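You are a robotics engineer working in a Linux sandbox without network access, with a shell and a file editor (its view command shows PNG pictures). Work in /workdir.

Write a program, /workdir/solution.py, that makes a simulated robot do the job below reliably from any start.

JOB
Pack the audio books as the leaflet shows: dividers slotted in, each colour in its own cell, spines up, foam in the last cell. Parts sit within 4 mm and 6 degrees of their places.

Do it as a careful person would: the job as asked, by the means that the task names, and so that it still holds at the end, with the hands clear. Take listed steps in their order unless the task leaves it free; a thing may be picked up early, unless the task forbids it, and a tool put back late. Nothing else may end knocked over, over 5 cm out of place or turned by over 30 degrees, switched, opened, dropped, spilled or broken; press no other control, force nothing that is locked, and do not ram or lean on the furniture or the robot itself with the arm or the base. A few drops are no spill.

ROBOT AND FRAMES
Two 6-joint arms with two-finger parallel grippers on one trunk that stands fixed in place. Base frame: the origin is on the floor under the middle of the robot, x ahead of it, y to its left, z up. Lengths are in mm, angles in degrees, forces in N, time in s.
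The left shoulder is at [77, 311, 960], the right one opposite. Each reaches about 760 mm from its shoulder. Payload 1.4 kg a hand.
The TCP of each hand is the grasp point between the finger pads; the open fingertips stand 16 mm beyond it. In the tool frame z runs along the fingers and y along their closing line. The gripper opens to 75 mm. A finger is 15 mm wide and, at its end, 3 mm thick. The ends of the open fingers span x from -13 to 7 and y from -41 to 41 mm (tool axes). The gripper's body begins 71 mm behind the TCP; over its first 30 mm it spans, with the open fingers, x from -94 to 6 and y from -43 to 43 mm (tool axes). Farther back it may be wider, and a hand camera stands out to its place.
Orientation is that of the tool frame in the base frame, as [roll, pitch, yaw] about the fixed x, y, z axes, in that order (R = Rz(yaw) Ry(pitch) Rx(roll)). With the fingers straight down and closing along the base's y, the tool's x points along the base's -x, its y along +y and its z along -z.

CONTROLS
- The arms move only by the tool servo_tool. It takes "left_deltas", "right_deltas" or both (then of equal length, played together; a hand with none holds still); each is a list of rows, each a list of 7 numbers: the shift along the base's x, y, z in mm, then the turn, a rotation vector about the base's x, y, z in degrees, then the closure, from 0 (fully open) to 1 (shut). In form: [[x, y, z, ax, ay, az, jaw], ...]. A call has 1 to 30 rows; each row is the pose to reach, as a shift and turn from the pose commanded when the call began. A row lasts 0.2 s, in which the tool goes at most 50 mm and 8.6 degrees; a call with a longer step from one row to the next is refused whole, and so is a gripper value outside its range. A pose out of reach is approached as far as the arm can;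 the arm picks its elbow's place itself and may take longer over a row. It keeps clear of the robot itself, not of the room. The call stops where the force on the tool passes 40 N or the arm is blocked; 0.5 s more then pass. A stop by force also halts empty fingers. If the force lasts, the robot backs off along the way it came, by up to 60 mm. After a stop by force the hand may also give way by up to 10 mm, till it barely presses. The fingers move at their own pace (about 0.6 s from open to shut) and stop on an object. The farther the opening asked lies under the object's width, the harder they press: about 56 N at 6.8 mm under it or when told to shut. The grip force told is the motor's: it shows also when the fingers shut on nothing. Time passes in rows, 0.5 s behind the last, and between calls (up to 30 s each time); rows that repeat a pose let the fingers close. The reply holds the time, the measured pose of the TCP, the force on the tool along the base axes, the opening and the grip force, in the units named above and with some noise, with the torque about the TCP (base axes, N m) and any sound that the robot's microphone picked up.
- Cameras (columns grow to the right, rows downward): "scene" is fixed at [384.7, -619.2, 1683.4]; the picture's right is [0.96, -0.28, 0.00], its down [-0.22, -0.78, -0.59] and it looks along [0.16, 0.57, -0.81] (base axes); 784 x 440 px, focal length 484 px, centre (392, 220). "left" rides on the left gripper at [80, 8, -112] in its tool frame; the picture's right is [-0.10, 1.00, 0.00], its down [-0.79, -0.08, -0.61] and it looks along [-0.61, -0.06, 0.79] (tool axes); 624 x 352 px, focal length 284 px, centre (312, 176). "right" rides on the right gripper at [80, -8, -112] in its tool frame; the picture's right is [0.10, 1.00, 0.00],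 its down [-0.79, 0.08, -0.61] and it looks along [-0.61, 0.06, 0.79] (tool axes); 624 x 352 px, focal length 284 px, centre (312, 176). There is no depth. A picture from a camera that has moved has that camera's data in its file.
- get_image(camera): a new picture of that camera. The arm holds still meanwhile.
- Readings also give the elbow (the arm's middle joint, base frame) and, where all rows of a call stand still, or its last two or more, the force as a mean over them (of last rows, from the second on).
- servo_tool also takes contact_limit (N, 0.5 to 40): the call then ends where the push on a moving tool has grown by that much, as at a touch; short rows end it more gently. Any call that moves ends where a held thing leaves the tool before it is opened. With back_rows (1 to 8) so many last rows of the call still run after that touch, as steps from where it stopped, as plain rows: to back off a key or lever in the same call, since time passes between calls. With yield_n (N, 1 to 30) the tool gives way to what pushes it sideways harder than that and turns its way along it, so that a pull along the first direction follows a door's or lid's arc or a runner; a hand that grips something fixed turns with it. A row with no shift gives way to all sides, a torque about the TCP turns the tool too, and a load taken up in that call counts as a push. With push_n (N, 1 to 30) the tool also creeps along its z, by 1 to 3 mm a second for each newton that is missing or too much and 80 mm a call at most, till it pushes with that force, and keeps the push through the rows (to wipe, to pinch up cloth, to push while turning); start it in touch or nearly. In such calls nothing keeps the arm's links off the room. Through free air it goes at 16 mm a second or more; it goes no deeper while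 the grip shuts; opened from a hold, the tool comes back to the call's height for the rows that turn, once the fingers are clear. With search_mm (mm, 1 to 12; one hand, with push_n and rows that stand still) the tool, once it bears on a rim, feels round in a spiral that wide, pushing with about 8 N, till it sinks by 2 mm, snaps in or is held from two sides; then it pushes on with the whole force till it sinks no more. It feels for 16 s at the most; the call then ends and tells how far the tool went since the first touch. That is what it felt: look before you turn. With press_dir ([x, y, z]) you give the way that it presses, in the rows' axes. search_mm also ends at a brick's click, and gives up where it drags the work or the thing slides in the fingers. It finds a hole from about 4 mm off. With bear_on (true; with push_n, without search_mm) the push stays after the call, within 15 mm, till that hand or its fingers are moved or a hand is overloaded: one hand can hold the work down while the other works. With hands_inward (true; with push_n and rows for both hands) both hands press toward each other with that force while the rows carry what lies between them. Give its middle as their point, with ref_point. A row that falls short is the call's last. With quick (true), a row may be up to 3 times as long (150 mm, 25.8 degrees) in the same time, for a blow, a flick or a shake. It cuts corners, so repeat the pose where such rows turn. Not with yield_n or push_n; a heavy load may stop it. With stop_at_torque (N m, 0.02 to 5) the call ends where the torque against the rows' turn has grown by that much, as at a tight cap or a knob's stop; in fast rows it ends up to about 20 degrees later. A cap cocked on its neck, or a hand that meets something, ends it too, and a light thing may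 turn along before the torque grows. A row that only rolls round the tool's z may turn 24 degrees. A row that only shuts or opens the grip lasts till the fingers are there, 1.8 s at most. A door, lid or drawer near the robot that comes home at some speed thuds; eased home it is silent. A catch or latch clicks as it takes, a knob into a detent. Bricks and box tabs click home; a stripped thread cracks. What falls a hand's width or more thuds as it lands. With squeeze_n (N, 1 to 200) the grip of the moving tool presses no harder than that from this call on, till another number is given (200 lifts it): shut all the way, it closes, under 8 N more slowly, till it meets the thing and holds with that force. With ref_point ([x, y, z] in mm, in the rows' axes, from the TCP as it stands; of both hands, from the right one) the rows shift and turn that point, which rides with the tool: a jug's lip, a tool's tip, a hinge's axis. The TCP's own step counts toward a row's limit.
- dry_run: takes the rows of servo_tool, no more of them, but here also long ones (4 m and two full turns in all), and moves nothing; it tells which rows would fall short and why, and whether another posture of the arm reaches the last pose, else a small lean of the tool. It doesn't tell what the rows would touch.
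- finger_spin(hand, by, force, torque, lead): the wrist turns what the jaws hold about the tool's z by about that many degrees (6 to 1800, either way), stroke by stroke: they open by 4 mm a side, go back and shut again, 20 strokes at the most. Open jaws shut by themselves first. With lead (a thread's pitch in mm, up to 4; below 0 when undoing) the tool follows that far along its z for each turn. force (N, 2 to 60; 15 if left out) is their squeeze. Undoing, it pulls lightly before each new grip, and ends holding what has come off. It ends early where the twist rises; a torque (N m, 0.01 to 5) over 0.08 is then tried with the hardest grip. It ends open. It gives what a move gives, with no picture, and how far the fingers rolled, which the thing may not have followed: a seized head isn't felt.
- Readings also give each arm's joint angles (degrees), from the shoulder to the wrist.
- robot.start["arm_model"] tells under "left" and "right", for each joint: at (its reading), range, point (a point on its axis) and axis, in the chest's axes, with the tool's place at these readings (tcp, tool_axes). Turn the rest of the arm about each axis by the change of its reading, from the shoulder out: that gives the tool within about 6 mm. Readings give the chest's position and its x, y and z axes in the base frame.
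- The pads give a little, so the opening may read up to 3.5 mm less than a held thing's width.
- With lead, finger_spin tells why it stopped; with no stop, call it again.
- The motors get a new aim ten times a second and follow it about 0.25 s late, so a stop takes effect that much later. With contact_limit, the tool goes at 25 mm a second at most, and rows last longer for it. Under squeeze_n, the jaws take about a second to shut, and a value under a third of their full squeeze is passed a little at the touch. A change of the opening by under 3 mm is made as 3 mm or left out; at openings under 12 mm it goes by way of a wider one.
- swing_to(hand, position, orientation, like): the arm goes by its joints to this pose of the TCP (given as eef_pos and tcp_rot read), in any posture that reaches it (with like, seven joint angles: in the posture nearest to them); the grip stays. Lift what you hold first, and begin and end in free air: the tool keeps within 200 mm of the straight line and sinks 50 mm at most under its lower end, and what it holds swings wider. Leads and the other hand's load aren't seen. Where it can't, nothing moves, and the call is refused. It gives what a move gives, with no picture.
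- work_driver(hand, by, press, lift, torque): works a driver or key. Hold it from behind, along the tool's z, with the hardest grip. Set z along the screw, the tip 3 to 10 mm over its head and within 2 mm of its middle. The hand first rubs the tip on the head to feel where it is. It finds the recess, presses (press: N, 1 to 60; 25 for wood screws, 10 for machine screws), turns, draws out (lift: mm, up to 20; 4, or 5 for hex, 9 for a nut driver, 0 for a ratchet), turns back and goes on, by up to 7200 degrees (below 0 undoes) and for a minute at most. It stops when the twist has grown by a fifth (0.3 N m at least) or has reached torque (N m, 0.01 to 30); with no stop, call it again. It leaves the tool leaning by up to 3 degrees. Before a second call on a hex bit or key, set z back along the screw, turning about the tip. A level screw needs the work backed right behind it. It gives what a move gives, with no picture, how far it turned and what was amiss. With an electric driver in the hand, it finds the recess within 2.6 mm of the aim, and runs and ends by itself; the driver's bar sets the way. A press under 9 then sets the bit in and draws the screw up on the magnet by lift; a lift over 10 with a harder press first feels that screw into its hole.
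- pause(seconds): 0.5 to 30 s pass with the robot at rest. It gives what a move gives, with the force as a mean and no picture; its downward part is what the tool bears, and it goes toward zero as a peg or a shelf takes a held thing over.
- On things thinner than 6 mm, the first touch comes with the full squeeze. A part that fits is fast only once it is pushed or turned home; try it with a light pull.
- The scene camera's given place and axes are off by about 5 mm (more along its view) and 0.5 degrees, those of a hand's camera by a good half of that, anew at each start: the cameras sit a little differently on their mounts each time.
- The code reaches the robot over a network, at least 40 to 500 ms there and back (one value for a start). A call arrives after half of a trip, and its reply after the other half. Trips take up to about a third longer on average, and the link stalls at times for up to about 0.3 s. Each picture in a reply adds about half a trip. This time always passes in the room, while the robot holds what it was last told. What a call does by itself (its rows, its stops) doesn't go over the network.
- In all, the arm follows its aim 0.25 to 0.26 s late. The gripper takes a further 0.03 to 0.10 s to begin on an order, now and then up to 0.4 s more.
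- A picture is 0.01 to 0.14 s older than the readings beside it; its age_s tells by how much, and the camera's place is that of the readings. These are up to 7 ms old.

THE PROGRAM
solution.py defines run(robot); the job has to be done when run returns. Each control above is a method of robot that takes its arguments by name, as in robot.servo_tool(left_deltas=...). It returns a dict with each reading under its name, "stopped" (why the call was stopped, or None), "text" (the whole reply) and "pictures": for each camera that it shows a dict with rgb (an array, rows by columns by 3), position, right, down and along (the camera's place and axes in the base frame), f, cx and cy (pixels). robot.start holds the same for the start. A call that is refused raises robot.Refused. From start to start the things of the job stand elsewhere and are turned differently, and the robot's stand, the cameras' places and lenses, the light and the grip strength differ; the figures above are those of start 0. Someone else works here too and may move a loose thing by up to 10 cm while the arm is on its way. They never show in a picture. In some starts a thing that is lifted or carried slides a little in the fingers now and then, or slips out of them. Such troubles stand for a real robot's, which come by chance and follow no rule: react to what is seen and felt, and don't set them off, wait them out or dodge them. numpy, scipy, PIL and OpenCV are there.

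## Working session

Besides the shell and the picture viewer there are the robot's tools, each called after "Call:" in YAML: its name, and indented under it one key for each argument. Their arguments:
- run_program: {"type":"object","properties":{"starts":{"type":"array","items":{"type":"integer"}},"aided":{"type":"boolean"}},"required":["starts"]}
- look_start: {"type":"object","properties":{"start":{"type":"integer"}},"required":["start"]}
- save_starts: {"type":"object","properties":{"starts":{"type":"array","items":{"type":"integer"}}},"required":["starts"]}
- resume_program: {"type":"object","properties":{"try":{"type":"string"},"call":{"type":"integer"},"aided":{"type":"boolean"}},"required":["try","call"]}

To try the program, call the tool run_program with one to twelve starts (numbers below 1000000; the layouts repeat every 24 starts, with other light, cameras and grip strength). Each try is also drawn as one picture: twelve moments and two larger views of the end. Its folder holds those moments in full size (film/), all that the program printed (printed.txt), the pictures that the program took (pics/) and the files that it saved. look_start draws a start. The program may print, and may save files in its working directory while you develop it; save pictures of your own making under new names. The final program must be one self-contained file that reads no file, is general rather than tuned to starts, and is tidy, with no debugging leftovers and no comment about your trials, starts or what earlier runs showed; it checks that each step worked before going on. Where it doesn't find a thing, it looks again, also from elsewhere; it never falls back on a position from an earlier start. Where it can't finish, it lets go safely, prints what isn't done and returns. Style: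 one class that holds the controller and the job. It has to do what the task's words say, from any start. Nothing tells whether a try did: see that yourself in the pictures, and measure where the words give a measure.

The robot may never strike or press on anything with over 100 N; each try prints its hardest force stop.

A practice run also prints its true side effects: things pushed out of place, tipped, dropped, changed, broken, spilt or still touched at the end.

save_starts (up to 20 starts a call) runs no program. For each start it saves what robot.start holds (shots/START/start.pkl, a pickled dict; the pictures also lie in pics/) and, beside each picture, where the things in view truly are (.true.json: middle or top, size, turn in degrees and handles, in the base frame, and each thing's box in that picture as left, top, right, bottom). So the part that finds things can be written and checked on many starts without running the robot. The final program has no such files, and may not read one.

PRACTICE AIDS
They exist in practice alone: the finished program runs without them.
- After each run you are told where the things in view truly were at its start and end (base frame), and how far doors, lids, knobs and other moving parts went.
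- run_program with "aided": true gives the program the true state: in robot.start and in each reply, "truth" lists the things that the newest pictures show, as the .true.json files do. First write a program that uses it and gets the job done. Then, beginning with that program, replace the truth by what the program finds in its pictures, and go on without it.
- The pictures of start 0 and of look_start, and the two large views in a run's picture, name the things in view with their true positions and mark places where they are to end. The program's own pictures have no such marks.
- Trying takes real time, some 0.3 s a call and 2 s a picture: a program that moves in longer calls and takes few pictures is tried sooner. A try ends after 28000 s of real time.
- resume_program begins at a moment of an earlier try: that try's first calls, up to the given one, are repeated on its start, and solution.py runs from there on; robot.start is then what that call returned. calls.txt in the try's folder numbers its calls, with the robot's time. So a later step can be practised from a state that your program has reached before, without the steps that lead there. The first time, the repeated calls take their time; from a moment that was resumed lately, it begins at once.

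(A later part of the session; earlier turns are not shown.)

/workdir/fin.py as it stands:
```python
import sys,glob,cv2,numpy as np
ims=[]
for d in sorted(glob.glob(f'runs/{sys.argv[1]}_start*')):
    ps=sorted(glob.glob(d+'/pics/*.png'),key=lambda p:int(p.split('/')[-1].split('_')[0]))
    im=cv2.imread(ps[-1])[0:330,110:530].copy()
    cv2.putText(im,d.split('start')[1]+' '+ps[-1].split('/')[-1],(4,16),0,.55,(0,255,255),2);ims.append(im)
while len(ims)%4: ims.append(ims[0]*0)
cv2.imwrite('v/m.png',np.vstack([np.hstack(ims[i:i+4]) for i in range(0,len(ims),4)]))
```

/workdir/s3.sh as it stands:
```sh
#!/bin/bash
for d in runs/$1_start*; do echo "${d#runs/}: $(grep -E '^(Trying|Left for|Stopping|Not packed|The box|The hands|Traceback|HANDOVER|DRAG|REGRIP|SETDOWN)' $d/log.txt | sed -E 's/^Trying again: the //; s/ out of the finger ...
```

View /workdir/v/m.png

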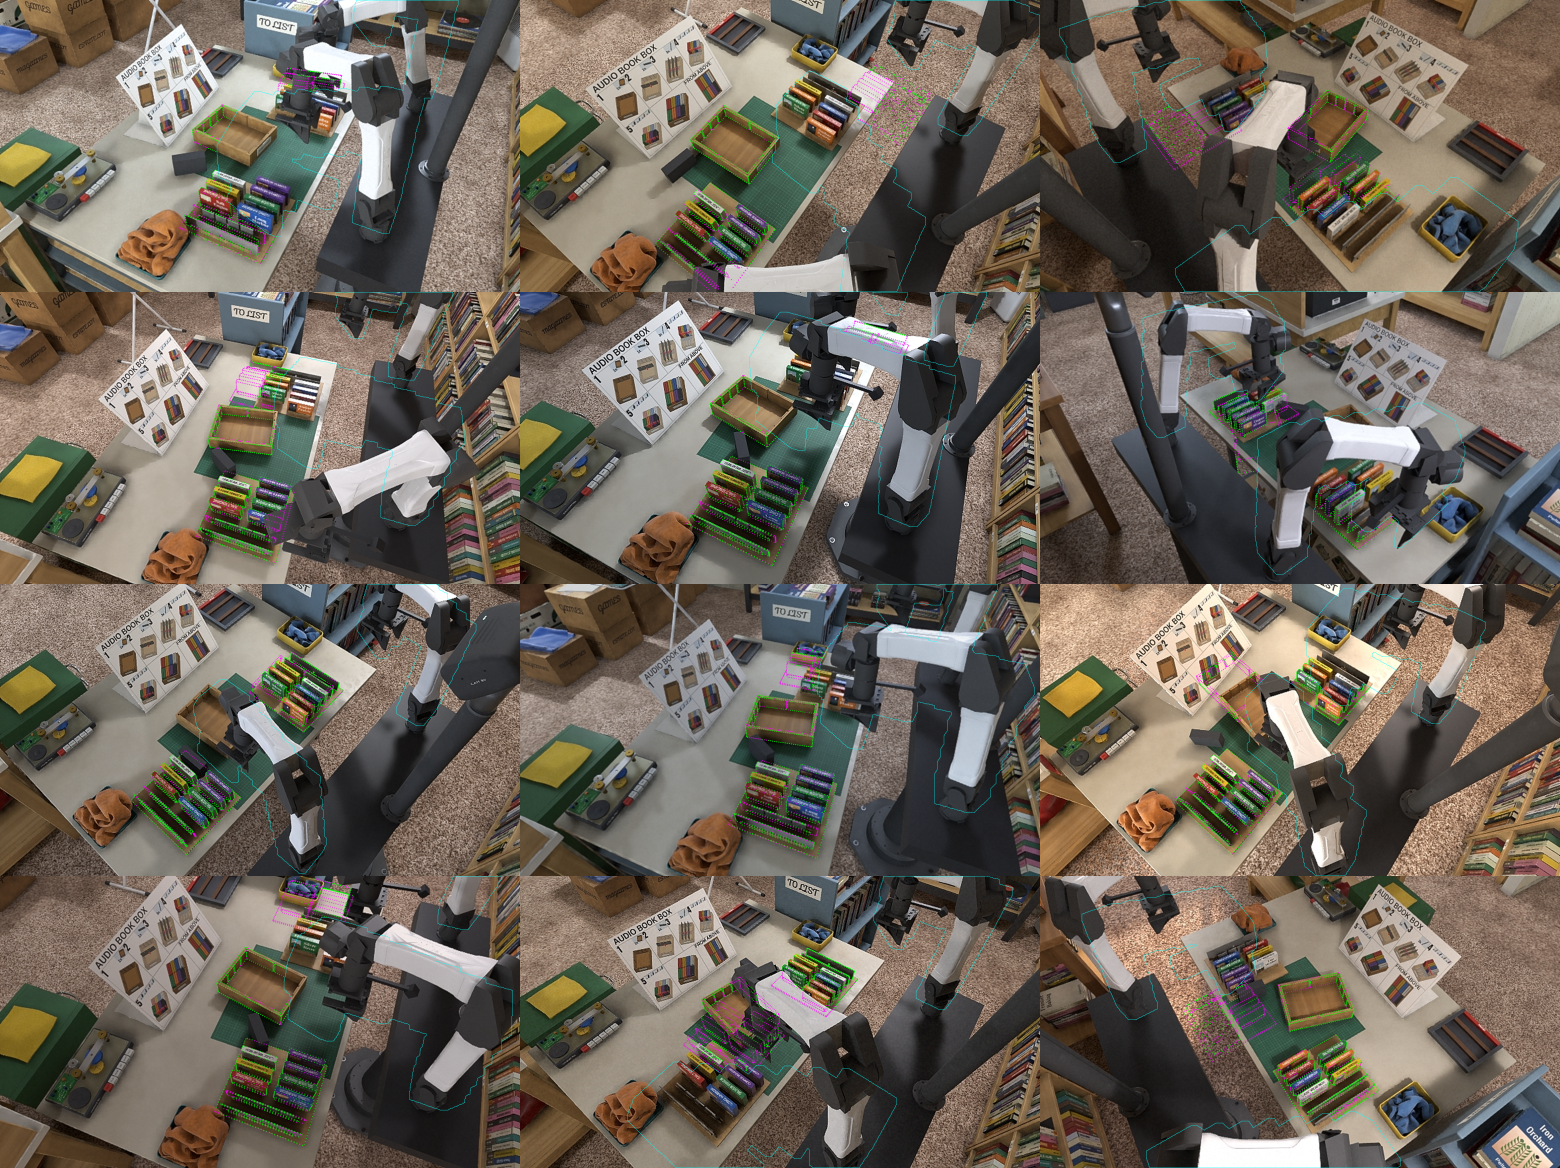

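Call:
run_program:
  starts: [528,529,530,531,532,533,534,535,536,537,538,539]

```text
start 528: the program ran to its end; ended at 1081 s after 551 calls; force stops 0; side effects: none; picture: runs/050_start528/film.png
truly, at the start (base frame, mm): cassette box middle [622.0, 27.0, 768.0], turned -96.0 degrees; comb divider middle [445.0, 392.0, 770.0], turned 0.0 degrees; cross divider middle [445.0, 432.0, 770.0], turned 0.0 degrees; cross divider middle [445.0, -332.0, 770.0], turned 0.0 degrees; cross divider middle [445.0, -372.0, 770.0], turned 0.0 degrees; boxed cassette middle [379.0, -205.0, 781.0], turned -90.0 degrees; boxed cassette middle [511.0, 345.0, 781.0], turned -90.0 degrees; boxed cassette middle [511.0, -285.0, 781.0], turned -90.0 degrees; boxed cassette middle [511.0, 305.0, 781.0], turned -90.0 degrees; boxed cassette middle [379.0, -245.0, 781.0], turned -90.0 degrees; boxed cassette middle [379.0, 345.0, 781.0], turned -90.0 degrees; boxed cassette middle [379.0, -285.0, 781.0], turned -90.0 degrees; boxed cassette middle [511.0, 265.0, 781.0], turned -90.0 degrees; boxed cassette middle [379.0, 305.0, 781.0], turned -90.0 degrees; boxed cassette middle [511.0, -205.0, 781.0], turned -90.0 degrees; boxed cassette middle [379.0, -165.0, 781.0], turned -90.0 degrees
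truly, at the end (base frame, mm): cassette box middle [417.0, 4.0, 768.0], turned -90.0 degrees; comb divider middle [418.0, 4.0, 773.0], turned -89.0 degrees; cross divider middle [417.0, 3.0, 773.0], turned 0.0 degrees; cross divider middle [417.0, -38.0, 773.0], turned 0.0 degrees; boxed cassette middle [475.0, 74.0, 784.0], turned -89.0 degrees; boxed cassette middle [474.0, 54.0, 784.0], turned -89.0 degrees; boxed cassette middle [475.0, 33.0, 784.0], turned -90.0 degrees; boxed cassette middle [476.0, 14.0, 784.0], turned -90.0 degrees; boxed cassette middle [476.0, -9.0, 784.0], turned -90.0 degrees; boxed cassette middle [476.0, -28.0, 784.0], turned -90.0 degrees; boxed cassette middle [476.0, -49.0, 784.0], turned -90.0 degrees; boxed cassette middle [475.0, -67.0, 784.0], turned -90.0 degrees; boxed cassette middle [358.0, 54.0, 784.0], turned -90.0 degrees; boxed cassette middle [359.0, 73.0, 784.0], turned -90.0 degrees; boxed cassette middle [360.0, 13.0, 784.0], turned -90.0 degrees; boxed cassette middle [360.0, 32.0, 784.0], turned -90.0 degrees

start 529: the program ran to its end; ended at 1115 s after 549 calls; force stops 0; side effects: none; picture: runs/050_start529/film.png
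truly, at the start (base frame, mm): cassette box middle [697.0, -3.0, 768.0], turned 92.0 degrees; comb divider middle [495.0, 392.0, 770.0], turned 0.0 degrees; cross divider middle [495.0, 432.0, 770.0], turned 0.0 degrees; cross divider middle [495.0, -332.0, 770.0], turned 0.0 degrees; cross divider middle [495.0, -372.0, 770.0], turned 0.0 degrees; boxed cassette middle [429.0, -205.0, 781.0], turned -90.0 degrees; boxed cassette middle [561.0, 345.0, 781.0], turned -90.0 degrees; boxed cassette middle [561.0, -285.0, 781.0], turned -90.0 degrees; boxed cassette middle [561.0, 305.0, 781.0], turned -90.0 degrees; boxed cassette middle [429.0, -245.0, 781.0], turned -90.0 degrees; boxed cassette middle [429.0, 345.0, 781.0], turned -90.0 degrees; boxed cassette middle [429.0, -285.0, 781.0], turned -90.0 degrees; boxed cassette middle [561.0, 265.0, 781.0], turned -90.0 degrees; boxed cassette middle [429.0, 305.0, 781.0], turned -90.0 degrees; boxed cassette middle [561.0, -205.0, 781.0], turned -90.0 degrees; boxed cassette middle [429.0, -165.0, 781.0], turned -90.0 degrees
truly, at the end (base frame, mm): cassette box middle [452.0, 6.0, 768.0], turned 90.0 degrees; comb divider middle [451.0, 7.0, 773.0], turned -90.0 degrees; cross divider middle [451.0, 6.0, 773.0], turned 0.0 degrees; cross divider middle [450.0, -35.0, 773.0], turned 0.0 degrees; boxed cassette middle [392.0, -65.0, 784.0], turned -90.0 degrees; boxed cassette middle [393.0, -45.0, 784.0], turned -90.0 degrees; boxed cassette middle [392.0, -24.0, 784.0], turned -90.0 degrees; boxed cassette middle [394.0, -4.0, 784.0], turned -90.0 degrees; boxed cassette middle [392.0, 17.0, 784.0], turned -90.0 degrees; boxed cassette middle [393.0, 38.0, 784.0], turned -90.0 degrees; boxed cassette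 middle [393.0, 58.0, 784.0], turned -90.0 degrees; boxed cassette middle [394.0, 77.0, 784.0], turned -90.0 degrees; boxed cassette middle [508.0, -45.0, 784.0], turned -90.0 degrees; boxed cassette middle [510.0, -64.0, 784.0], turned -90.0 degrees; boxed cassette middle [510.0, -5.0, 784.0], turned -90.0 degrees; boxed cassette middle [509.0, -24.0, 784.0], turned -90.0 degrees

start 530: the program ran to its end; ended at 1251 s after 543 calls; force stops 0; side effects: none; picture: runs/050_start530/film.png
truly, at the start (base frame, mm): cassette box middle [597.0, 65.0, 768.0], turned -87.0 degrees; comb divider middle [495.0, 441.0, 770.0], turned 0.0 degrees; cross divider middle [495.0, 481.0, 770.0], turned 0.0 degrees; cross divider middle [495.0, -282.0, 770.0], turned 0.0 degrees; cross divider middle [495.0, -322.0, 770.0], turned 0.0 degrees; boxed cassette middle [429.0, -155.0, 781.0], turned -90.0 degrees; boxed cassette middle [561.0, 394.0, 781.0], turned -90.0 degrees; boxed cassette middle [561.0, -235.0, 781.0], turned -90.0 degrees; boxed cassette middle [561.0, 354.0, 781.0], turned -90.0 degrees; boxed cassette middle [429.0, -195.0, 781.0], turned -90.0 degrees; boxed cassette middle [429.0, 394.0, 781.0], turned -90.0 degrees; boxed cassette middle [429.0, -235.0, 781.0], turned -90.0 degrees; boxed cassette middle [561.0, 314.0, 781.0], turned -90.0 degrees; boxed cassette middle [429.0, 354.0, 781.0], turned -90.0 degrees; boxed cassette middle [561.0, -155.0, 781.0], turned -90.0 degrees; boxed cassette middle [429.0, -115.0, 781.0], turned -90.0 degrees
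truly, at the end (base frame, mm): cassette box middle [452.0, 21.0, 768.0], turned -89.0 degrees; comb divider middle [454.0, 21.0, 773.0], turned -89.0 degrees; cross divider middle [452.0, 21.0, 773.0], turned 1.0 degrees; cross divider middle [454.0, -21.0, 773.0], turned 1.0 degrees; boxed cassette middle [509.0, 92.0, 784.0], turned -89.0 degrees; boxed cassette middle [510.0, 75.0, 784.0], turned -89.0 degrees; boxed cassette middle [510.0, 52.0, 784.0], turned -89.0 degrees; boxed cassette middle [511.0, 32.0, 784.0], turned -89.0 degrees; boxed cassette middle [512.0, 12.0, 784.0], turned -89.0 degrees; boxed cassette middle [512.0, -9.0, 784.0], turned -89.0 degrees; boxed cassette middle [512.0, -29.0, 784.0], turned -89.0 degrees; boxed cassette middle [512.0, -48.0, 784.0], turned -89.0 degrees; boxed cassette middle [393.0, 72.0, 784.0], turned -89.0 degrees; boxed cassette middle [393.0, 90.0, 784.0], turned -89.0 degrees; boxed cassette middle [394.0, 30.0, 784.0], turned -89.0 degrees; boxed cassette middle [394.0, 51.0, 784.0], turned -89.0 degrees

start 531: the program ran to its end; ended at 1060 s after 557 calls; force stops 0; side effects: none; picture: runs/050_start531/film.png
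truly, at the start (base frame, mm): cassette box middle [623.0, 49.0, 768.0], turned -101.0 degrees; comb divider middle [495.0, 392.0, 770.0], turned 0.0 degrees; cross divider middle [495.0, 432.0, 770.0], turned 0.0 degrees; cross divider middle [495.0, -332.0, 770.0], turned 0.0 degrees; cross divider middle [495.0, -372.0, 770.0], turned 0.0 degrees; boxed cassette middle [429.0, -205.0, 781.0], turned -90.0 degrees; boxed cassette middle [561.0, 345.0, 781.0], turned -90.0 degrees; boxed cassette middle [561.0, -285.0, 781.0], turned -90.0 degrees; boxed cassette middle [561.0, 305.0, 781.0], turned -90.0 degrees; boxed cassette middle [429.0, -245.0, 781.0], turned -90.0 degrees; boxed cassette middle [429.0, 345.0, 781.0], turned -90.0 degrees; boxed cassette middle [429.0, -285.0, 781.0], turned -90.0 degrees; boxed cassette middle [561.0, 265.0, 781.0], turned -90.0 degrees; boxed cassette middle [429.0, 305.0, 781.0], turned -90.0 degrees; boxed cassette middle [561.0, -205.0, 781.0], turned -90.0 degrees; boxed cassette middle [429.0, -165.0, 781.0], turned -90.0 degrees
truly, at the end (base frame, mm): cassette box middle [455.0, 8.0, 768.0], turned -88.0 degrees; comb divider middle [456.0, 9.0, 773.0], turned -88.0 degrees; cross divider middle [455.0, 8.0, 773.0], turned 2.0 degrees; cross divider middle [457.0, -33.0, 773.0], turned 2.0 degrees; boxed cassette middle [511.0, 81.0, 784.0], turned -88.0 degrees; boxed cassette middle [512.0, 61.0, 784.0], turned -88.0 degrees; boxed cassette middle [511.0, 41.0, 784.0], turned -88.0 degrees; boxed cassette middle [513.0, 21.0, 784.0], turned -88.0 degrees; boxed cassette middle [514.0, -1.0, 784.0], turned -88.0 degrees; boxed cassette middle [514.0, -21.0, 784.0], turned -88.0 degrees; boxed cassette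 middle [515.0, -41.0, 784.0], turned -88.0 degrees; boxed cassette middle [514.0, -60.0, 784.0], turned -88.0 degrees; boxed cassette middle [395.0, 57.0, 784.0], turned -88.0 degrees; boxed cassette middle [396.0, 76.0, 784.0], turned -88.0 degrees; boxed cassette middle [397.0, 16.0, 784.0], turned -88.0 degrees; boxed cassette middle [396.0, 36.0, 784.0], turned -88.0 degrees

start 532: the program ran to its end; ended at 1267 s after 535 calls; force stops 0; side effects: none; picture: runs/050_start532/film.png
truly, at the start (base frame, mm): cassette box middle [619.0, 57.0, 768.0], turned -78.0 degrees; comb divider middle [445.0, 442.0, 770.0], turned 0.0 degrees; cross divider middle [445.0, 482.0, 770.0], turned 0.0 degrees; cross divider middle [445.0, -282.0, 770.0], turned 0.0 degrees; cross divider middle [445.0, -322.0, 770.0], turned 0.0 degrees; boxed cassette middle [379.0, -155.0, 781.0], turned -90.0 degrees; boxed cassette middle [511.0, 395.0, 781.0], turned -90.0 degrees; boxed cassette middle [511.0, -235.0, 781.0], turned -90.0 degrees; boxed cassette middle [511.0, 355.0, 781.0], turned -90.0 degrees; boxed cassette middle [379.0, -195.0, 781.0], turned -90.0 degrees; boxed cassette middle [379.0, 395.0, 781.0], turned -90.0 degrees; boxed cassette middle [379.0, -235.0, 781.0], turned -90.0 degrees; boxed cassette middle [511.0, 315.0, 781.0], turned -90.0 degrees; boxed cassette middle [379.0, 355.0, 781.0], turned -90.0 degrees; boxed cassette middle [511.0, -155.0, 781.0], turned -90.0 degrees; boxed cassette middle [379.0, -115.0, 781.0], turned -90.0 degrees
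truly, at the end (base frame, mm): cassette box middle [408.0, 25.0, 768.0], turned -89.0 degrees; comb divider middle [410.0, 24.0, 773.0], turned -89.0 degrees; boxed cassette middle [464.0, 97.0, 784.0], turned -89.0 degrees; boxed cassette middle [466.0, 77.0, 784.0], turned -88.0 degrees; boxed cassette middle [465.0, 56.0, 784.0], turned -89.0 degrees; boxed cassette middle [467.0, 36.0, 784.0], turned -89.0 degrees; boxed cassette middle [468.0, 15.0, 784.0], turned -89.0 degrees; boxed cassette middle [468.0, -6.0, 784.0], turned -89.0 degrees; boxed cassette middle [468.0, -27.0, 784.0], turned -89.0 degrees; boxed cassette middle [469.0, -45.0, 784.0], turned -89.0 degrees; boxed cassette middle [351.0, 74.0, 784.0], turned -89.0 degrees; boxed cassette middle [350.0, 94.0, 784.0], turned -89.0 degrees; boxed cassette middle [351.0, 34.0, 784.0], turned -89.0 degrees; boxed cassette middle [351.0, 51.0, 784.0], turned -89.0 degrees; boxed cassette middle [354.0, -7.0, 784.0], turned -89.0 degrees; boxed cassette middle [352.0, 13.0, 784.0], turned -89.0 degrees

start 533: the program ran to its end; ended at 1165 s after 561 calls; force stops 0; side effects: none; picture: runs/050_start533/film.png
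truly, at the start (base frame, mm): cassette box middle [635.0, 62.0, 768.0], turned -108.0 degrees; comb divider middle [495.0, 442.0, 770.0], turned 0.0 degrees; cross divider middle [495.0, 482.0, 770.0], turned 0.0 degrees; cross divider middle [495.0, -282.0, 770.0], turned 0.0 degrees; cross divider middle [495.0, -322.0, 770.0], turned 0.0 degrees; boxed cassette middle [429.0, -155.0, 781.0], turned -90.0 degrees; boxed cassette middle [561.0, 395.0, 781.0], turned -90.0 degrees; boxed cassette middle [561.0, -235.0, 781.0], turned -90.0 degrees; boxed cassette middle [561.0, 355.0, 781.0], turned -90.0 degrees; boxed cassette middle [429.0, -195.0, 781.0], turned -90.0 degrees; boxed cassette middle [429.0, 395.0, 781.0], turned -90.0 degrees; boxed cassette middle [429.0, -235.0, 781.0], turned -90.0 degrees; boxed cassette middle [561.0, 315.0, 781.0], turned -90.0 degrees; boxed cassette middle [429.0, 355.0, 781.0], turned -90.0 degrees; boxed cassette middle [561.0, -155.0, 781.0], turned -90.0 degrees; boxed cassette middle [429.0, -115.0, 781.0], turned -90.0 degrees
truly, at the end (base frame, mm): cassette box middle [452.0, 22.0, 768.0], turned -90.0 degrees; comb divider middle [453.0, 22.0, 773.0], turned -90.0 degrees; cross divider middle [453.0, 22.0, 773.0], turned 0.0 degrees; cross divider middle [454.0, -20.0, 773.0], turned 0.0 degrees; boxed cassette middle [509.0, 92.0, 784.0], turned -90.0 degrees; boxed cassette middle [511.0, 75.0, 784.0], turned -90.0 degrees; boxed cassette middle [510.0, 52.0, 784.0], turned -90.0 degrees; boxed cassette middle [512.0, 33.0, 784.0], turned -90.0 degrees; boxed cassette middle [510.0, 11.0, 784.0], turned -90.0 degrees; boxed cassette middle [512.0, -10.0, 784.0], turned -90.0 degrees; boxed cassette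 middle [510.0, -31.0, 784.0], turned -90.0 degrees; boxed cassette middle [512.0, -48.0, 784.0], turned -90.0 degrees; boxed cassette middle [396.0, 73.0, 784.0], turned -90.0 degrees; boxed cassette middle [394.0, 92.0, 784.0], turned -90.0 degrees; boxed cassette middle [396.0, 32.0, 784.0], turned -90.0 degrees; boxed cassette middle [395.0, 50.0, 784.0], turned -90.0 degrees

start 534: the program ran to its end; ended at 1464 s after 665 calls; force stops 0; side effects: none; picture: runs/050_start534/film.png
truly, at the start (base frame, mm): cassette box middle [598.0, 40.0, 768.0], turned -106.0 degrees; comb divider middle [395.0, 392.0, 770.0], turned 0.0 degrees; cross divider middle [395.0, 432.0, 770.0], turned 0.0 degrees; cross divider middle [395.0, -332.0, 770.0], turned 0.0 degrees; cross divider middle [395.0, -372.0, 770.0], turned 0.0 degrees; boxed cassette middle [329.0, -205.0, 781.0], turned -90.0 degrees; boxed cassette middle [461.0, 345.0, 781.0], turned -90.0 degrees; boxed cassette middle [461.0, -285.0, 781.0], turned -90.0 degrees; boxed cassette middle [461.0, 305.0, 781.0], turned -90.0 degrees; boxed cassette middle [329.0, -245.0, 781.0], turned -90.0 degrees; boxed cassette middle [329.0, 345.0, 781.0], turned -90.0 degrees; boxed cassette middle [329.0, -285.0, 781.0], turned -90.0 degrees; boxed cassette middle [461.0, 265.0, 781.0], turned -90.0 degrees; boxed cassette middle [329.0, 305.0, 781.0], turned -90.0 degrees; boxed cassette middle [461.0, -205.0, 781.0], turned -90.0 degrees; boxed cassette middle [329.0, -165.0, 781.0], turned -90.0 degrees
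truly, at the end (base frame, mm): cassette box middle [421.0, 2.0, 768.0], turned -90.0 degrees; comb divider middle [422.0, 2.0, 773.0], turned -90.0 degrees; cross divider middle [421.0, -39.0, 773.0], turned 0.0 degrees; boxed cassette middle [479.0, 71.0, 784.0], turned -90.0 degrees; boxed cassette middle [480.0, 53.0, 784.0], turned -90.0 degrees; boxed cassette middle [479.0, 33.0, 784.0], turned -90.0 degrees; boxed cassette middle [480.0, 12.0, 784.0], turned -90.0 degrees; boxed cassette middle [481.0, -9.0, 784.0], turned -90.0 degrees; boxed cassette middle [481.0, -29.0, 784.0], turned -90.0 degrees; boxed cassette middle [480.0, -50.0, 784.0], turned -90.0 degrees; boxed cassette middle [480.0, -69.0, 784.0], turned -90.0 degrees; boxed cassette middle [363.0, 54.0, 784.0], turned -90.0 degrees; boxed cassette middle [363.0, 73.0, 784.0], turned -90.0 degrees; boxed cassette middle [363.0, 11.0, 784.0], turned -90.0 degrees; boxed cassette middle [363.0, 31.0, 784.0], turned -90.0 degrees; boxed cassette middle [366.0, -29.0, 784.0], turned -89.0 degrees

start 535: the program ran to its end; ended at 1209 s after 617 calls; force stops 0; side effects: none; picture: runs/050_start535/film.png
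truly, at the start (base frame, mm): cassette box middle [646.0, 91.0, 768.0], turned -89.0 degrees; comb divider middle [495.0, 442.0, 770.0], turned 0.0 degrees; cross divider middle [495.0, 482.0, 770.0], turned 0.0 degrees; cross divider middle [495.0, -282.0, 770.0], turned 0.0 degrees; cross divider middle [495.0, -322.0, 770.0], turned 0.0 degrees; boxed cassette middle [429.0, -155.0, 781.0], turned -90.0 degrees; boxed cassette middle [561.0, 395.0, 781.0], turned -90.0 degrees; boxed cassette middle [561.0, -235.0, 781.0], turned -90.0 degrees; boxed cassette middle [561.0, 355.0, 781.0], turned -90.0 degrees; boxed cassette middle [429.0, -195.0, 781.0], turned -90.0 degrees; boxed cassette middle [429.0, 395.0, 781.0], turned -90.0 degrees; boxed cassette middle [429.0, -235.0, 781.0], turned -90.0 degrees; boxed cassette middle [561.0, 315.0, 781.0], turned -90.0 degrees; boxed cassette middle [429.0, 355.0, 781.0], turned -90.0 degrees; boxed cassette middle [561.0, -155.0, 781.0], turned -90.0 degrees; boxed cassette middle [429.0, -115.0, 781.0], turned -90.0 degrees
truly, at the end (base frame, mm): cassette box middle [456.0, 21.0, 768.0], turned -89.0 degrees; comb divider middle [456.0, 22.0, 773.0], turned -89.0 degrees; cross divider middle [455.0, 62.0, 773.0], turned 1.0 degrees; cross divider middle [457.0, 21.0, 773.0], turned 1.0 degrees; cross divider middle [458.0, -20.0, 773.0], turned 1.0 degrees; boxed cassette middle [511.0, 93.0, 784.0], turned -89.0 degrees; boxed cassette middle [513.0, 75.0, 784.0], turned -89.0 degrees; boxed cassette middle [512.0, 52.0, 784.0], turned -89.0 degrees; boxed cassette middle [515.0, 32.0, 784.0], turned -89.0 degrees; boxed cassette middle [514.0, 12.0, 784.0], turned -89.0 degrees; boxed cassette middle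 [513.0, -9.0, 784.0], turned -89.0 degrees; boxed cassette middle [515.0, -30.0, 784.0], turned -89.0 degrees; boxed cassette middle [516.0, -48.0, 784.0], turned -89.0 degrees; boxed cassette middle [398.0, 71.0, 784.0], turned -89.0 degrees; boxed cassette middle [399.0, 89.0, 784.0], turned -89.0 degrees; boxed cassette middle [400.0, 30.0, 784.0], turned -89.0 degrees

start 536: the program ran to its end; ended at 1029 s after 522 calls; force stops 0; side effects: none; picture: runs/050_start536/film.png
truly, at the start (base frame, mm): cassette box middle [589.0, 17.0, 768.0], turned -97.0 degrees; comb divider middle [395.0, 392.0, 770.0], turned 0.0 degrees; cross divider middle [395.0, 432.0, 770.0], turned 0.0 degrees; cross divider middle [395.0, -332.0, 770.0], turned 0.0 degrees; cross divider middle [395.0, -372.0, 770.0], turned 0.0 degrees; boxed cassette middle [329.0, -205.0, 781.0], turned -90.0 degrees; boxed cassette middle [461.0, 345.0, 781.0], turned -90.0 degrees; boxed cassette middle [461.0, -285.0, 781.0], turned -90.0 degrees; boxed cassette middle [461.0, 305.0, 781.0], turned -90.0 degrees; boxed cassette middle [329.0, -245.0, 781.0], turned -90.0 degrees; boxed cassette middle [329.0, 345.0, 781.0], turned -90.0 degrees; boxed cassette middle [329.0, -285.0, 781.0], turned -90.0 degrees; boxed cassette middle [461.0, 265.0, 781.0], turned -90.0 degrees; boxed cassette middle [329.0, 305.0, 781.0], turned -90.0 degrees; boxed cassette middle [461.0, -205.0, 781.0], turned -90.0 degrees; boxed cassette middle [329.0, -165.0, 781.0], turned -90.0 degrees
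truly, at the end (base frame, mm): cassette box middle [404.0, 4.0, 768.0], turned -90.0 degrees; comb divider middle [406.0, 3.0, 773.0], turned -90.0 degrees; cross divider middle [405.0, 4.0, 773.0], turned 0.0 degrees; cross divider middle [405.0, -37.0, 773.0], turned 0.0 degrees; boxed cassette middle [462.0, 74.0, 784.0], turned -89.0 degrees; boxed cassette middle [464.0, 55.0, 784.0], turned -90.0 degrees; boxed cassette middle [464.0, 33.0, 784.0], turned -90.0 degrees; boxed cassette middle [464.0, 14.0, 784.0], turned -90.0 degrees; boxed cassette middle [464.0, -7.0, 784.0], turned -90.0 degrees; boxed cassette middle [464.0, -27.0, 784.0], turned -90.0 degrees; boxed cassette middle [464.0, -47.0, 784.0], turned -90.0 degrees; boxed cassette middle [464.0, -66.0, 784.0], turned -90.0 degrees; boxed cassette middle [349.0, 54.0, 784.0], turned -90.0 degrees; boxed cassette middle [349.0, 75.0, 784.0], turned -90.0 degrees; boxed cassette middle [347.0, 14.0, 784.0], turned -90.0 degrees; boxed cassette middle [348.0, 34.0, 784.0], turned -90.0 degrees

start 537: the program ran to its end; ended at 991 s after 549 calls; force stops 0; side effects: none; picture: runs/050_start537/film.png
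truly, at the start (base frame, mm): cassette box middle [647.0, 32.0, 768.0], turned 87.0 degrees; comb divider middle [495.0, 392.0, 770.0], turned 0.0 degrees; cross divider middle [495.0, 432.0, 770.0], turned 0.0 degrees; cross divider middle [495.0, -332.0, 770.0], turned 0.0 degrees; cross divider middle [495.0, -372.0, 770.0], turned 0.0 degrees; boxed cassette middle [429.0, -205.0, 781.0], turned -90.0 degrees; boxed cassette middle [561.0, 345.0, 781.0], turned -90.0 degrees; boxed cassette middle [561.0, -285.0, 781.0], turned -90.0 degrees; boxed cassette middle [561.0, 305.0, 781.0], turned -90.0 degrees; boxed cassette middle [429.0, -245.0, 781.0], turned -90.0 degrees; boxed cassette middle [429.0, 345.0, 781.0], turned -90.0 degrees; boxed cassette middle [429.0, -285.0, 781.0], turned -90.0 degrees; boxed cassette middle [561.0, 265.0, 781.0], turned -90.0 degrees; boxed cassette middle [429.0, 305.0, 781.0], turned -90.0 degrees; boxed cassette middle [561.0, -205.0, 781.0], turned -90.0 degrees; boxed cassette middle [429.0, -165.0, 781.0], turned -90.0 degrees
truly, at the end (base frame, mm): cassette box middle [447.0, -6.0, 768.0], turned 90.0 degrees; comb divider middle [445.0, -5.0, 773.0], turned -90.0 degrees; cross divider middle [445.0, -5.0, 773.0], turned 0.0 degrees; cross divider middle [446.0, -46.0, 773.0], turned 0.0 degrees; boxed cassette middle [388.0, -76.0, 784.0], turned -90.0 degrees; boxed cassette middle [387.0, -56.0, 784.0], turned -90.0 degrees; boxed cassette middle [387.0, -34.0, 784.0], turned -90.0 degrees; boxed cassette middle [387.0, -15.0, 784.0], turned -90.0 degrees; boxed cassette middle [389.0, 7.0, 784.0], turned -91.0 degrees; boxed cassette middle [388.0, 26.0, 784.0], turned -90.0 degrees; boxed cassette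 middle [387.0, 48.0, 784.0], turned -90.0 degrees; boxed cassette middle [388.0, 65.0, 784.0], turned -90.0 degrees; boxed cassette middle [504.0, -56.0, 784.0], turned -90.0 degrees; boxed cassette middle [502.0, -76.0, 784.0], turned -91.0 degrees; boxed cassette middle [503.0, -15.0, 784.0], turned -90.0 degrees; boxed cassette middle [502.0, -35.0, 784.0], turned -90.0 degrees

start 538: the program ran to its end; ended at 1422 s after 608 calls; force stops 0; side effects: none; picture: runs/050_start538/film.png
truly, at the start (base frame, mm): cassette box middle [636.0, 51.0, 768.0], turned -91.0 degrees; comb divider middle [495.0, 442.0, 770.0], turned 0.0 degrees; cross divider middle [495.0, 482.0, 770.0], turned 0.0 degrees; cross divider middle [495.0, -282.0, 770.0], turned 0.0 degrees; cross divider middle [495.0, -322.0, 770.0], turned 0.0 degrees; boxed cassette middle [429.0, -155.0, 781.0], turned -90.0 degrees; boxed cassette middle [561.0, 395.0, 781.0], turned -90.0 degrees; boxed cassette middle [561.0, -235.0, 781.0], turned -90.0 degrees; boxed cassette middle [561.0, 355.0, 781.0], turned -90.0 degrees; boxed cassette middle [429.0, -195.0, 781.0], turned -90.0 degrees; boxed cassette middle [429.0, 395.0, 781.0], turned -90.0 degrees; boxed cassette middle [429.0, -235.0, 781.0], turned -90.0 degrees; boxed cassette middle [561.0, 315.0, 781.0], turned -90.0 degrees; boxed cassette middle [429.0, 355.0, 781.0], turned -90.0 degrees; boxed cassette middle [561.0, -155.0, 781.0], turned -90.0 degrees; boxed cassette middle [429.0, -115.0, 781.0], turned -90.0 degrees
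truly, at the end (base frame, mm): cassette box middle [451.0, 22.0, 768.0], turned -89.0 degrees; comb divider middle [452.0, 22.0, 773.0], turned -89.0 degrees; cross divider middle [451.0, 22.0, 773.0], turned 1.0 degrees; cross divider middle [452.0, -20.0, 773.0], turned 1.0 degrees; boxed cassette middle [507.0, 94.0, 784.0], turned -89.0 degrees; boxed cassette middle [509.0, 76.0, 784.0], turned -89.0 degrees; boxed cassette middle [509.0, 53.0, 784.0], turned -89.0 degrees; boxed cassette middle [510.0, 33.0, 784.0], turned -89.0 degrees; boxed cassette middle [510.0, 12.0, 784.0], turned -89.0 degrees; boxed cassette middle [511.0, -8.0, 784.0], turned -89.0 degrees; boxed cassette middle [512.0, -29.0, 784.0], turned -89.0 degrees; boxed cassette middle [511.0, -47.0, 784.0], turned -89.0 degrees; boxed cassette middle [395.0, 73.0, 784.0], turned -89.0 degrees; boxed cassette middle [392.0, 92.0, 784.0], turned -89.0 degrees; boxed cassette middle [393.0, 31.0, 784.0], turned -89.0 degrees; boxed cassette middle [393.0, 52.0, 784.0], turned -89.0 degrees

start 539: the program ran to its end; ended at 1060 s after 553 calls; force stops 0; side effects: none; picture: runs/050_start539/film.png
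truly, at the start (base frame, mm): cassette box middle [597.0, 41.0, 768.0], turned -99.0 degrees; comb divider middle [395.0, 442.0, 770.0], turned 0.0 degrees; cross divider middle [395.0, 482.0, 770.0], turned 0.0 degrees; cross divider middle [395.0, -282.0, 770.0], turned 0.0 degrees; cross divider middle [395.0, -322.0, 770.0], turned 0.0 degrees; boxed cassette middle [329.0, -155.0, 781.0], turned -90.0 degrees; boxed cassette middle [461.0, 395.0, 781.0], turned -90.0 degrees; boxed cassette middle [461.0, -235.0, 781.0], turned -90.0 degrees; boxed cassette middle [461.0, 355.0, 781.0], turned -90.0 degrees; boxed cassette middle [329.0, -195.0, 781.0], turned -90.0 degrees; boxed cassette middle [329.0, 395.0, 781.0], turned -90.0 degrees; boxed cassette middle [329.0, -235.0, 781.0], turned -90.0 degrees; boxed cassette middle [461.0, 315.0, 781.0], turned -90.0 degrees; boxed cassette middle [329.0, 355.0, 781.0], turned -90.0 degrees; boxed cassette middle [461.0, -155.0, 781.0], turned -90.0 degrees; boxed cassette middle [329.0, -115.0, 781.0], turned -90.0 degrees
truly, at the end (base frame, mm): cassette box middle [419.0, 23.0, 768.0], turned -88.0 degrees; comb divider middle [421.0, 23.0, 773.0], turned -88.0 degrees; cross divider middle [419.0, 63.0, 773.0], turned 2.0 degrees; cross divider middle [421.0, -18.0, 773.0], turned 2.0 degrees; boxed cassette middle [476.0, 96.0, 784.0], turned -88.0 degrees; boxed cassette middle [477.0, 78.0, 784.0], turned -88.0 degrees; boxed cassette middle [476.0, 54.0, 784.0], turned -88.0 degrees; boxed cassette middle [477.0, 34.0, 784.0], turned -88.0 degrees; boxed cassette middle [479.0, 14.0, 784.0], turned -88.0 degrees; boxed cassette middle [478.0, -6.0, 784.0], turned -88.0 degrees; boxed cassette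 middle [480.0, -27.0, 784.0], turned -88.0 degrees; boxed cassette middle [480.0, -45.0, 784.0], turned -88.0 degrees; boxed cassette middle [362.0, 72.0, 784.0], turned -88.0 degrees; boxed cassette middle [360.0, 92.0, 784.0], turned -88.0 degrees; boxed cassette middle [361.0, 31.0, 784.0], turned -88.0 degrees; boxed cassette middle [362.0, 51.0, 784.0], turned -89.0 degrees
```

```bash
cd /workdir && ./s3.sh 050 2>&1 | head -120 && python3 fin.py 050
```

```text
050_start528: box isn't where it was;OK;
050_start529: SETDOWN foam;OK;
050_start530: OK;
050_start531: orange slipped;OK;
050_start532: OK;
050_start533: foam has slid between the fingers;SETDOWN foam;OK;
050_start534: box isn't where it was;SETDOWN yellow;yellow slipped;white slipped;SETDOWN orange;far end of the purple doesn't go in;purple has slid between the fingers;SETDOWN purple;foam isn't where it was;OK;
050_start535: orange has slid between the fingers;SETDOWN orange;SETDOWN foam;OK;
050_start536: OK;
050_start537: OK;
050_start538: 2 purple slipped;SETDOWN foam;OK;
050_start539: OK;
```

View /workdir/v/m.png

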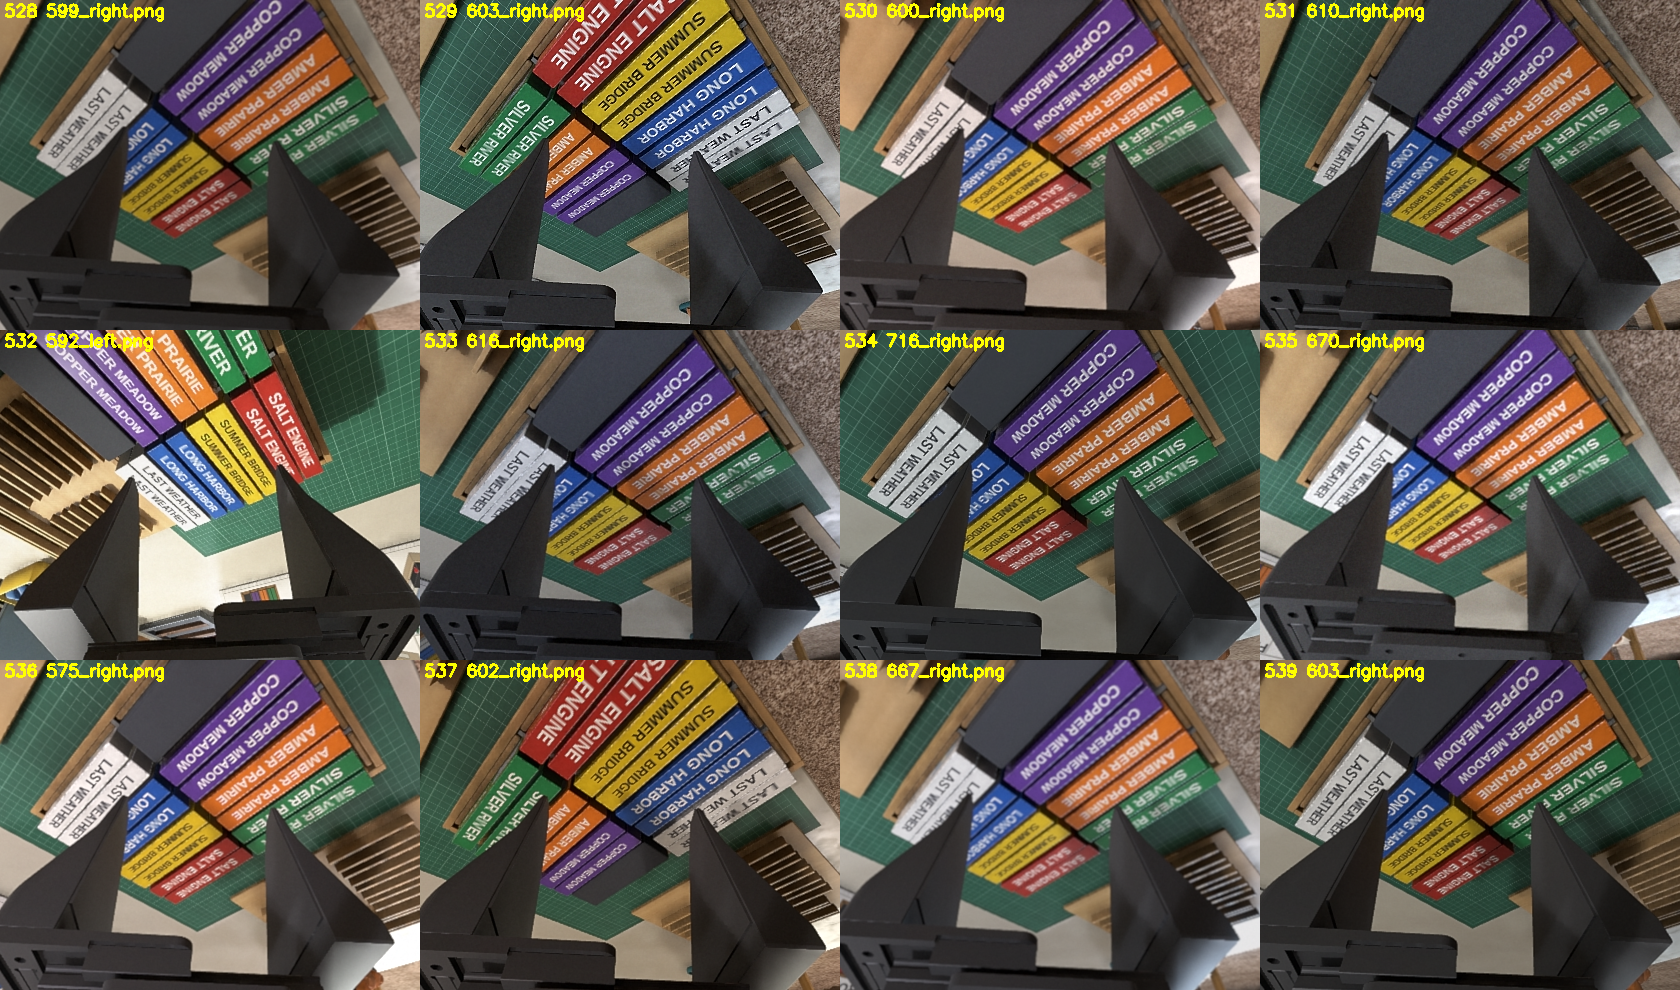

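```bash
cd /workdir && cat runs/050_start534/printed.txt | head -40; echo; grep -v "^fit\|^  " runs/050_start534/log.txt | head -150 | cut -c1-200
```

```text
SURVEY box [587.8  44.2 -15.4] foam [ 477.9 -268.7    3.4] 0.02 pur pur whi gre yel blu red com cro ora red gre blu ora whi yel cro cro foa
WALL left [-119.2  -20.    50.   122.   122.   -10.7] 7/7 from [587.8  44.2 -15.4] #30
Trying again: the box isn't where it was
WALL left [-25.   85.3  50.4   0.  160.    0. ] 5/5 from [530.8  28.4 -15. ] #49
LABEL -1 box [409.2   3.9   0.4] #66
GRIP comb divider left at=[-62.    0.   46.8] tilt=8 lean=0 roll=0 open=22 serves=True cost=8 #66
INSPECT comb divider m=0.80 [-1.3 -0.1  0.9  0.1  0.3  0.3] True #92
GRIP cross divider left at=[-68.    0.   46.8] tilt=8 lean=0 roll=0 open=22 serves=True cost=8 #92
INSPECT cross divider m=0.75 [ 1.5 -0.9  2.  -2.   0.   0.3] True #119
GRIP cross divider right at=[-68.    0.   46.8] tilt=8 lean=0 roll=0 open=22 serves=True cost=8 #119
INSPECT cross divider m=0.73 [-0.1  0.2  1.8 -0.5 -0.1 -0. ] True #145
GRIP cross divider right at=[-68.    0.   46.8] tilt=8 lean=0 roll=0 open=22 serves=True cost=8 #145
INSPECT cross divider m=0.71 [ 0.2 -0.   1.3  0.7 -0.4 -0.2] True #171
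GRIP red cassette left at=[ 0.   0.  68.5] tilt=5 lean=0 roll=0 open=36 serves=True cost=5 #171
INSPECT red cassette m=0.89 [ 0.6  1.5 -0.4 -0.2  0.   0.3] True #195
GRIP red cassette right at=[-20.    0.   69.5] tilt=24 lean=0 roll=0 open=36 serves=True cost=47 #195
INSPECT red cassette m=0.92 [-0.5 -0.4 -0.4  1.9 -0.1  0.1] True #220
GRIP yellow cassette left at=[-5.   0.  69.1] tilt=12 lean=0 roll=0 open=36 serves=True cost=12 #220
INSPECT yellow cassette m=0.87 [ 0.9  1.3 -0.6  0.2 -0.3  0.2] True #245
GRIP yellow cassette right at=[-42.5   0.   80.4] tilt=20 lean=0 roll=0 open=25 serves=False cost=269 #245
SETDOWN yellow cassette [348.4 132.8 740.    0.    0.    0. ] #261
GRIP yellow cassette left at=[-5.   0.  69.1] tilt=12 lean=0 roll=0 open=36 serves=True cost=12 #261
Trying again: the yellow cassette slipped out of the fingers
SEARCH 1 yellow cassette [349.2 132.  784.5]
FOUND True 788 yellow cassette [346.7 135.9 740.6  -0.   -0.4   2.8] m=0.83
GRIP yellow cassette left at=[-5.   0.  69.1] tilt=12 lean=0 roll=0 open=36 serves=True cost=12 #278
INSPECT yellow cassette m=0.86 [ 0.1 -0.4 -0.8 -1.4 -0.   0. ] True #302
GRIP blue cassette left at=[-12.    0.   69.4] tilt=18 lean=0 roll=0 open=36 serves=True cost=18 #302
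INSPECT blue cassette m=0.85 [ 0.5  1.2  0.   0.1 -0.5 -0.2] True #327
GRIP blue cassette right at=[-5.   0.  69.1] tilt=12 lean=0 roll=0 open=36 serves=True cost=12 #327
INSPECT blue cassette m=0.73 [-0.8 -0.8  1.4 -0.6 -0.6 -0.3] True #354
GRIP white cassette left at=[-20.    0.   69.5] tilt=24 lean=0 roll=0 open=36 serves=True cost=24 #354
Trying again: the white cassette slipped out of the fingers
SEARCH 2 white cassette [448.6 267.5 801.3]
FOUND True 869 white cassette [429.1 267.8 746.1  -0.    0.2  -0.1] m=0.73
GRIP white cassette left at=[-20.    0.   69.5] tilt=24 lean=0 roll=0 open=36 serves=True cost=24 #369
INSPECT white cassette m=0.88 [ 0.3  1.3  0.5 -0.7  0.3 -0.1] True #395
GRIP white cassette right at=[ 0.   0.  68.5] tilt=5 lean=0 roll=0 open=36 serves=True cost=5 #395
INSPECT white cassette m=0.95 [1.1 0.1 0.  0.2 0.2 0. ] True #422
GRIP green cassette left at=[ 0.   0.  68.5] tilt=5 lean=0 roll=0 open=36 serves=True cost=5 #422
INSPECT green cassette m=0.83 [-0.1  1.5  0.3 -0.6 -0.2  0. ] True #446
GRIP green cassette right at=[ 0.   0.  68.5] tilt=5 lean=0 roll=0 open=36 serves=True cost=5 #446
INSPECT green cassette m=0.90 [ 0.6  0.  -0.7  1.2 -0.3  0.6] True #471
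GRIP orange cassette right at=[ 0.   0.  68.5] tilt=5 lean=0 roll=0 open=36 serves=True cost=5 #471
INSPECT orange cassette m=0.86 [-0.6  0.4 -0.1  0.3 -0.   0.2] True #496
GRIP orange cassette right at=[-42.5   1.6  66.4] tilt=5 lean=-12 roll=0 open=40 serves=False cost=202 #496
SETDOWN orange cassette [ 328.3 -350.6  745.9   -0.    -0.     0. ] #509
GRIP orange cassette right at=[ 0.   0.  68.5] tilt=5 lean=0 roll=0 open=36 serves=True cost=5 #509
INSPECT orange cassette m=0.92 [ 0.5 -0.5 -0.9  2.  -0.1 -0.1] True #535
GRIP purple cassette left at=[ 0.   0.  68.5] tilt=5 lean=0 roll=0 open=36 serves=True cost=5 #535
Trying again: the far end of the purple cassette doesn't go in
Trying again: the purple cassette has slid between the fingers
SETDOWN purple cassette [348.4 155.6 740.    0.    0.    0. ] #564
GRIP purple cassette left at=[ 0.   0.  68.5] tilt=5 lean=0 roll=0 open=36 serves=True cost=5 #564
INSPECT purple cassette m=0.91 [1.9 0.8 0.7 1.1 0.1 0.3] True #588
GRIP purple cassette left at=[ 0.   0.  68.5] tilt=5 lean=0 roll=0 open=36 serves=True cost=5 #588
INSPECT purple cassette m=0.81 [ 0.5 -0.2  2.4  2.2  0.3  0.2] True #611
GRIP foam right at=[ 0.   0.  66.5] tilt=5 lean=0 roll=0 open=53 serves=True cost=5 #611
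Trying again: the foam isn't where it was
SEARCH 3 foam [ 476.3 -270.5  744.6]
FOUND False -130 foam [ 521.1 -443.   749.6  -27.2   -1.    -0.1] m=0.43
SEARCH 4 foam [ 476.3 -270.5  744.6]
FOUND False -191 foam [ 829.  -326.7  769.1   87.2    5.5  -23. ] m=nan
SEARCH 5 foam [382.6 327.    0.1]
FOUND True 851 foam [448.  221.7 745.3   1.    0.3   0.3] m=0.40
GRIP foam left at=[ 0.   0.  66.5] tilt=5 lean=0 roll=0 open=53 serves=True cost=5 #634
INSPECT foam m=0.89 [-0.9 -0.1 -0.4  0.4  0.   0.1] True #658
FINAL pur 0.97 0 [1.8 1.  0.7] | pur 0.92 0 [ 1.2 -0.3  0.9] | whi 0.68 0 [ 0.7  2.3 -0.4] | gre 0.88 0 [-0.2  1.5  0.2] | yel 0.93 0 [1.4 0.8 0.9] | blu 0.78 0 [0.3 0.8 1.7] | red 0.63 0 [ 0.9  0.1 -
The box is packed.
```

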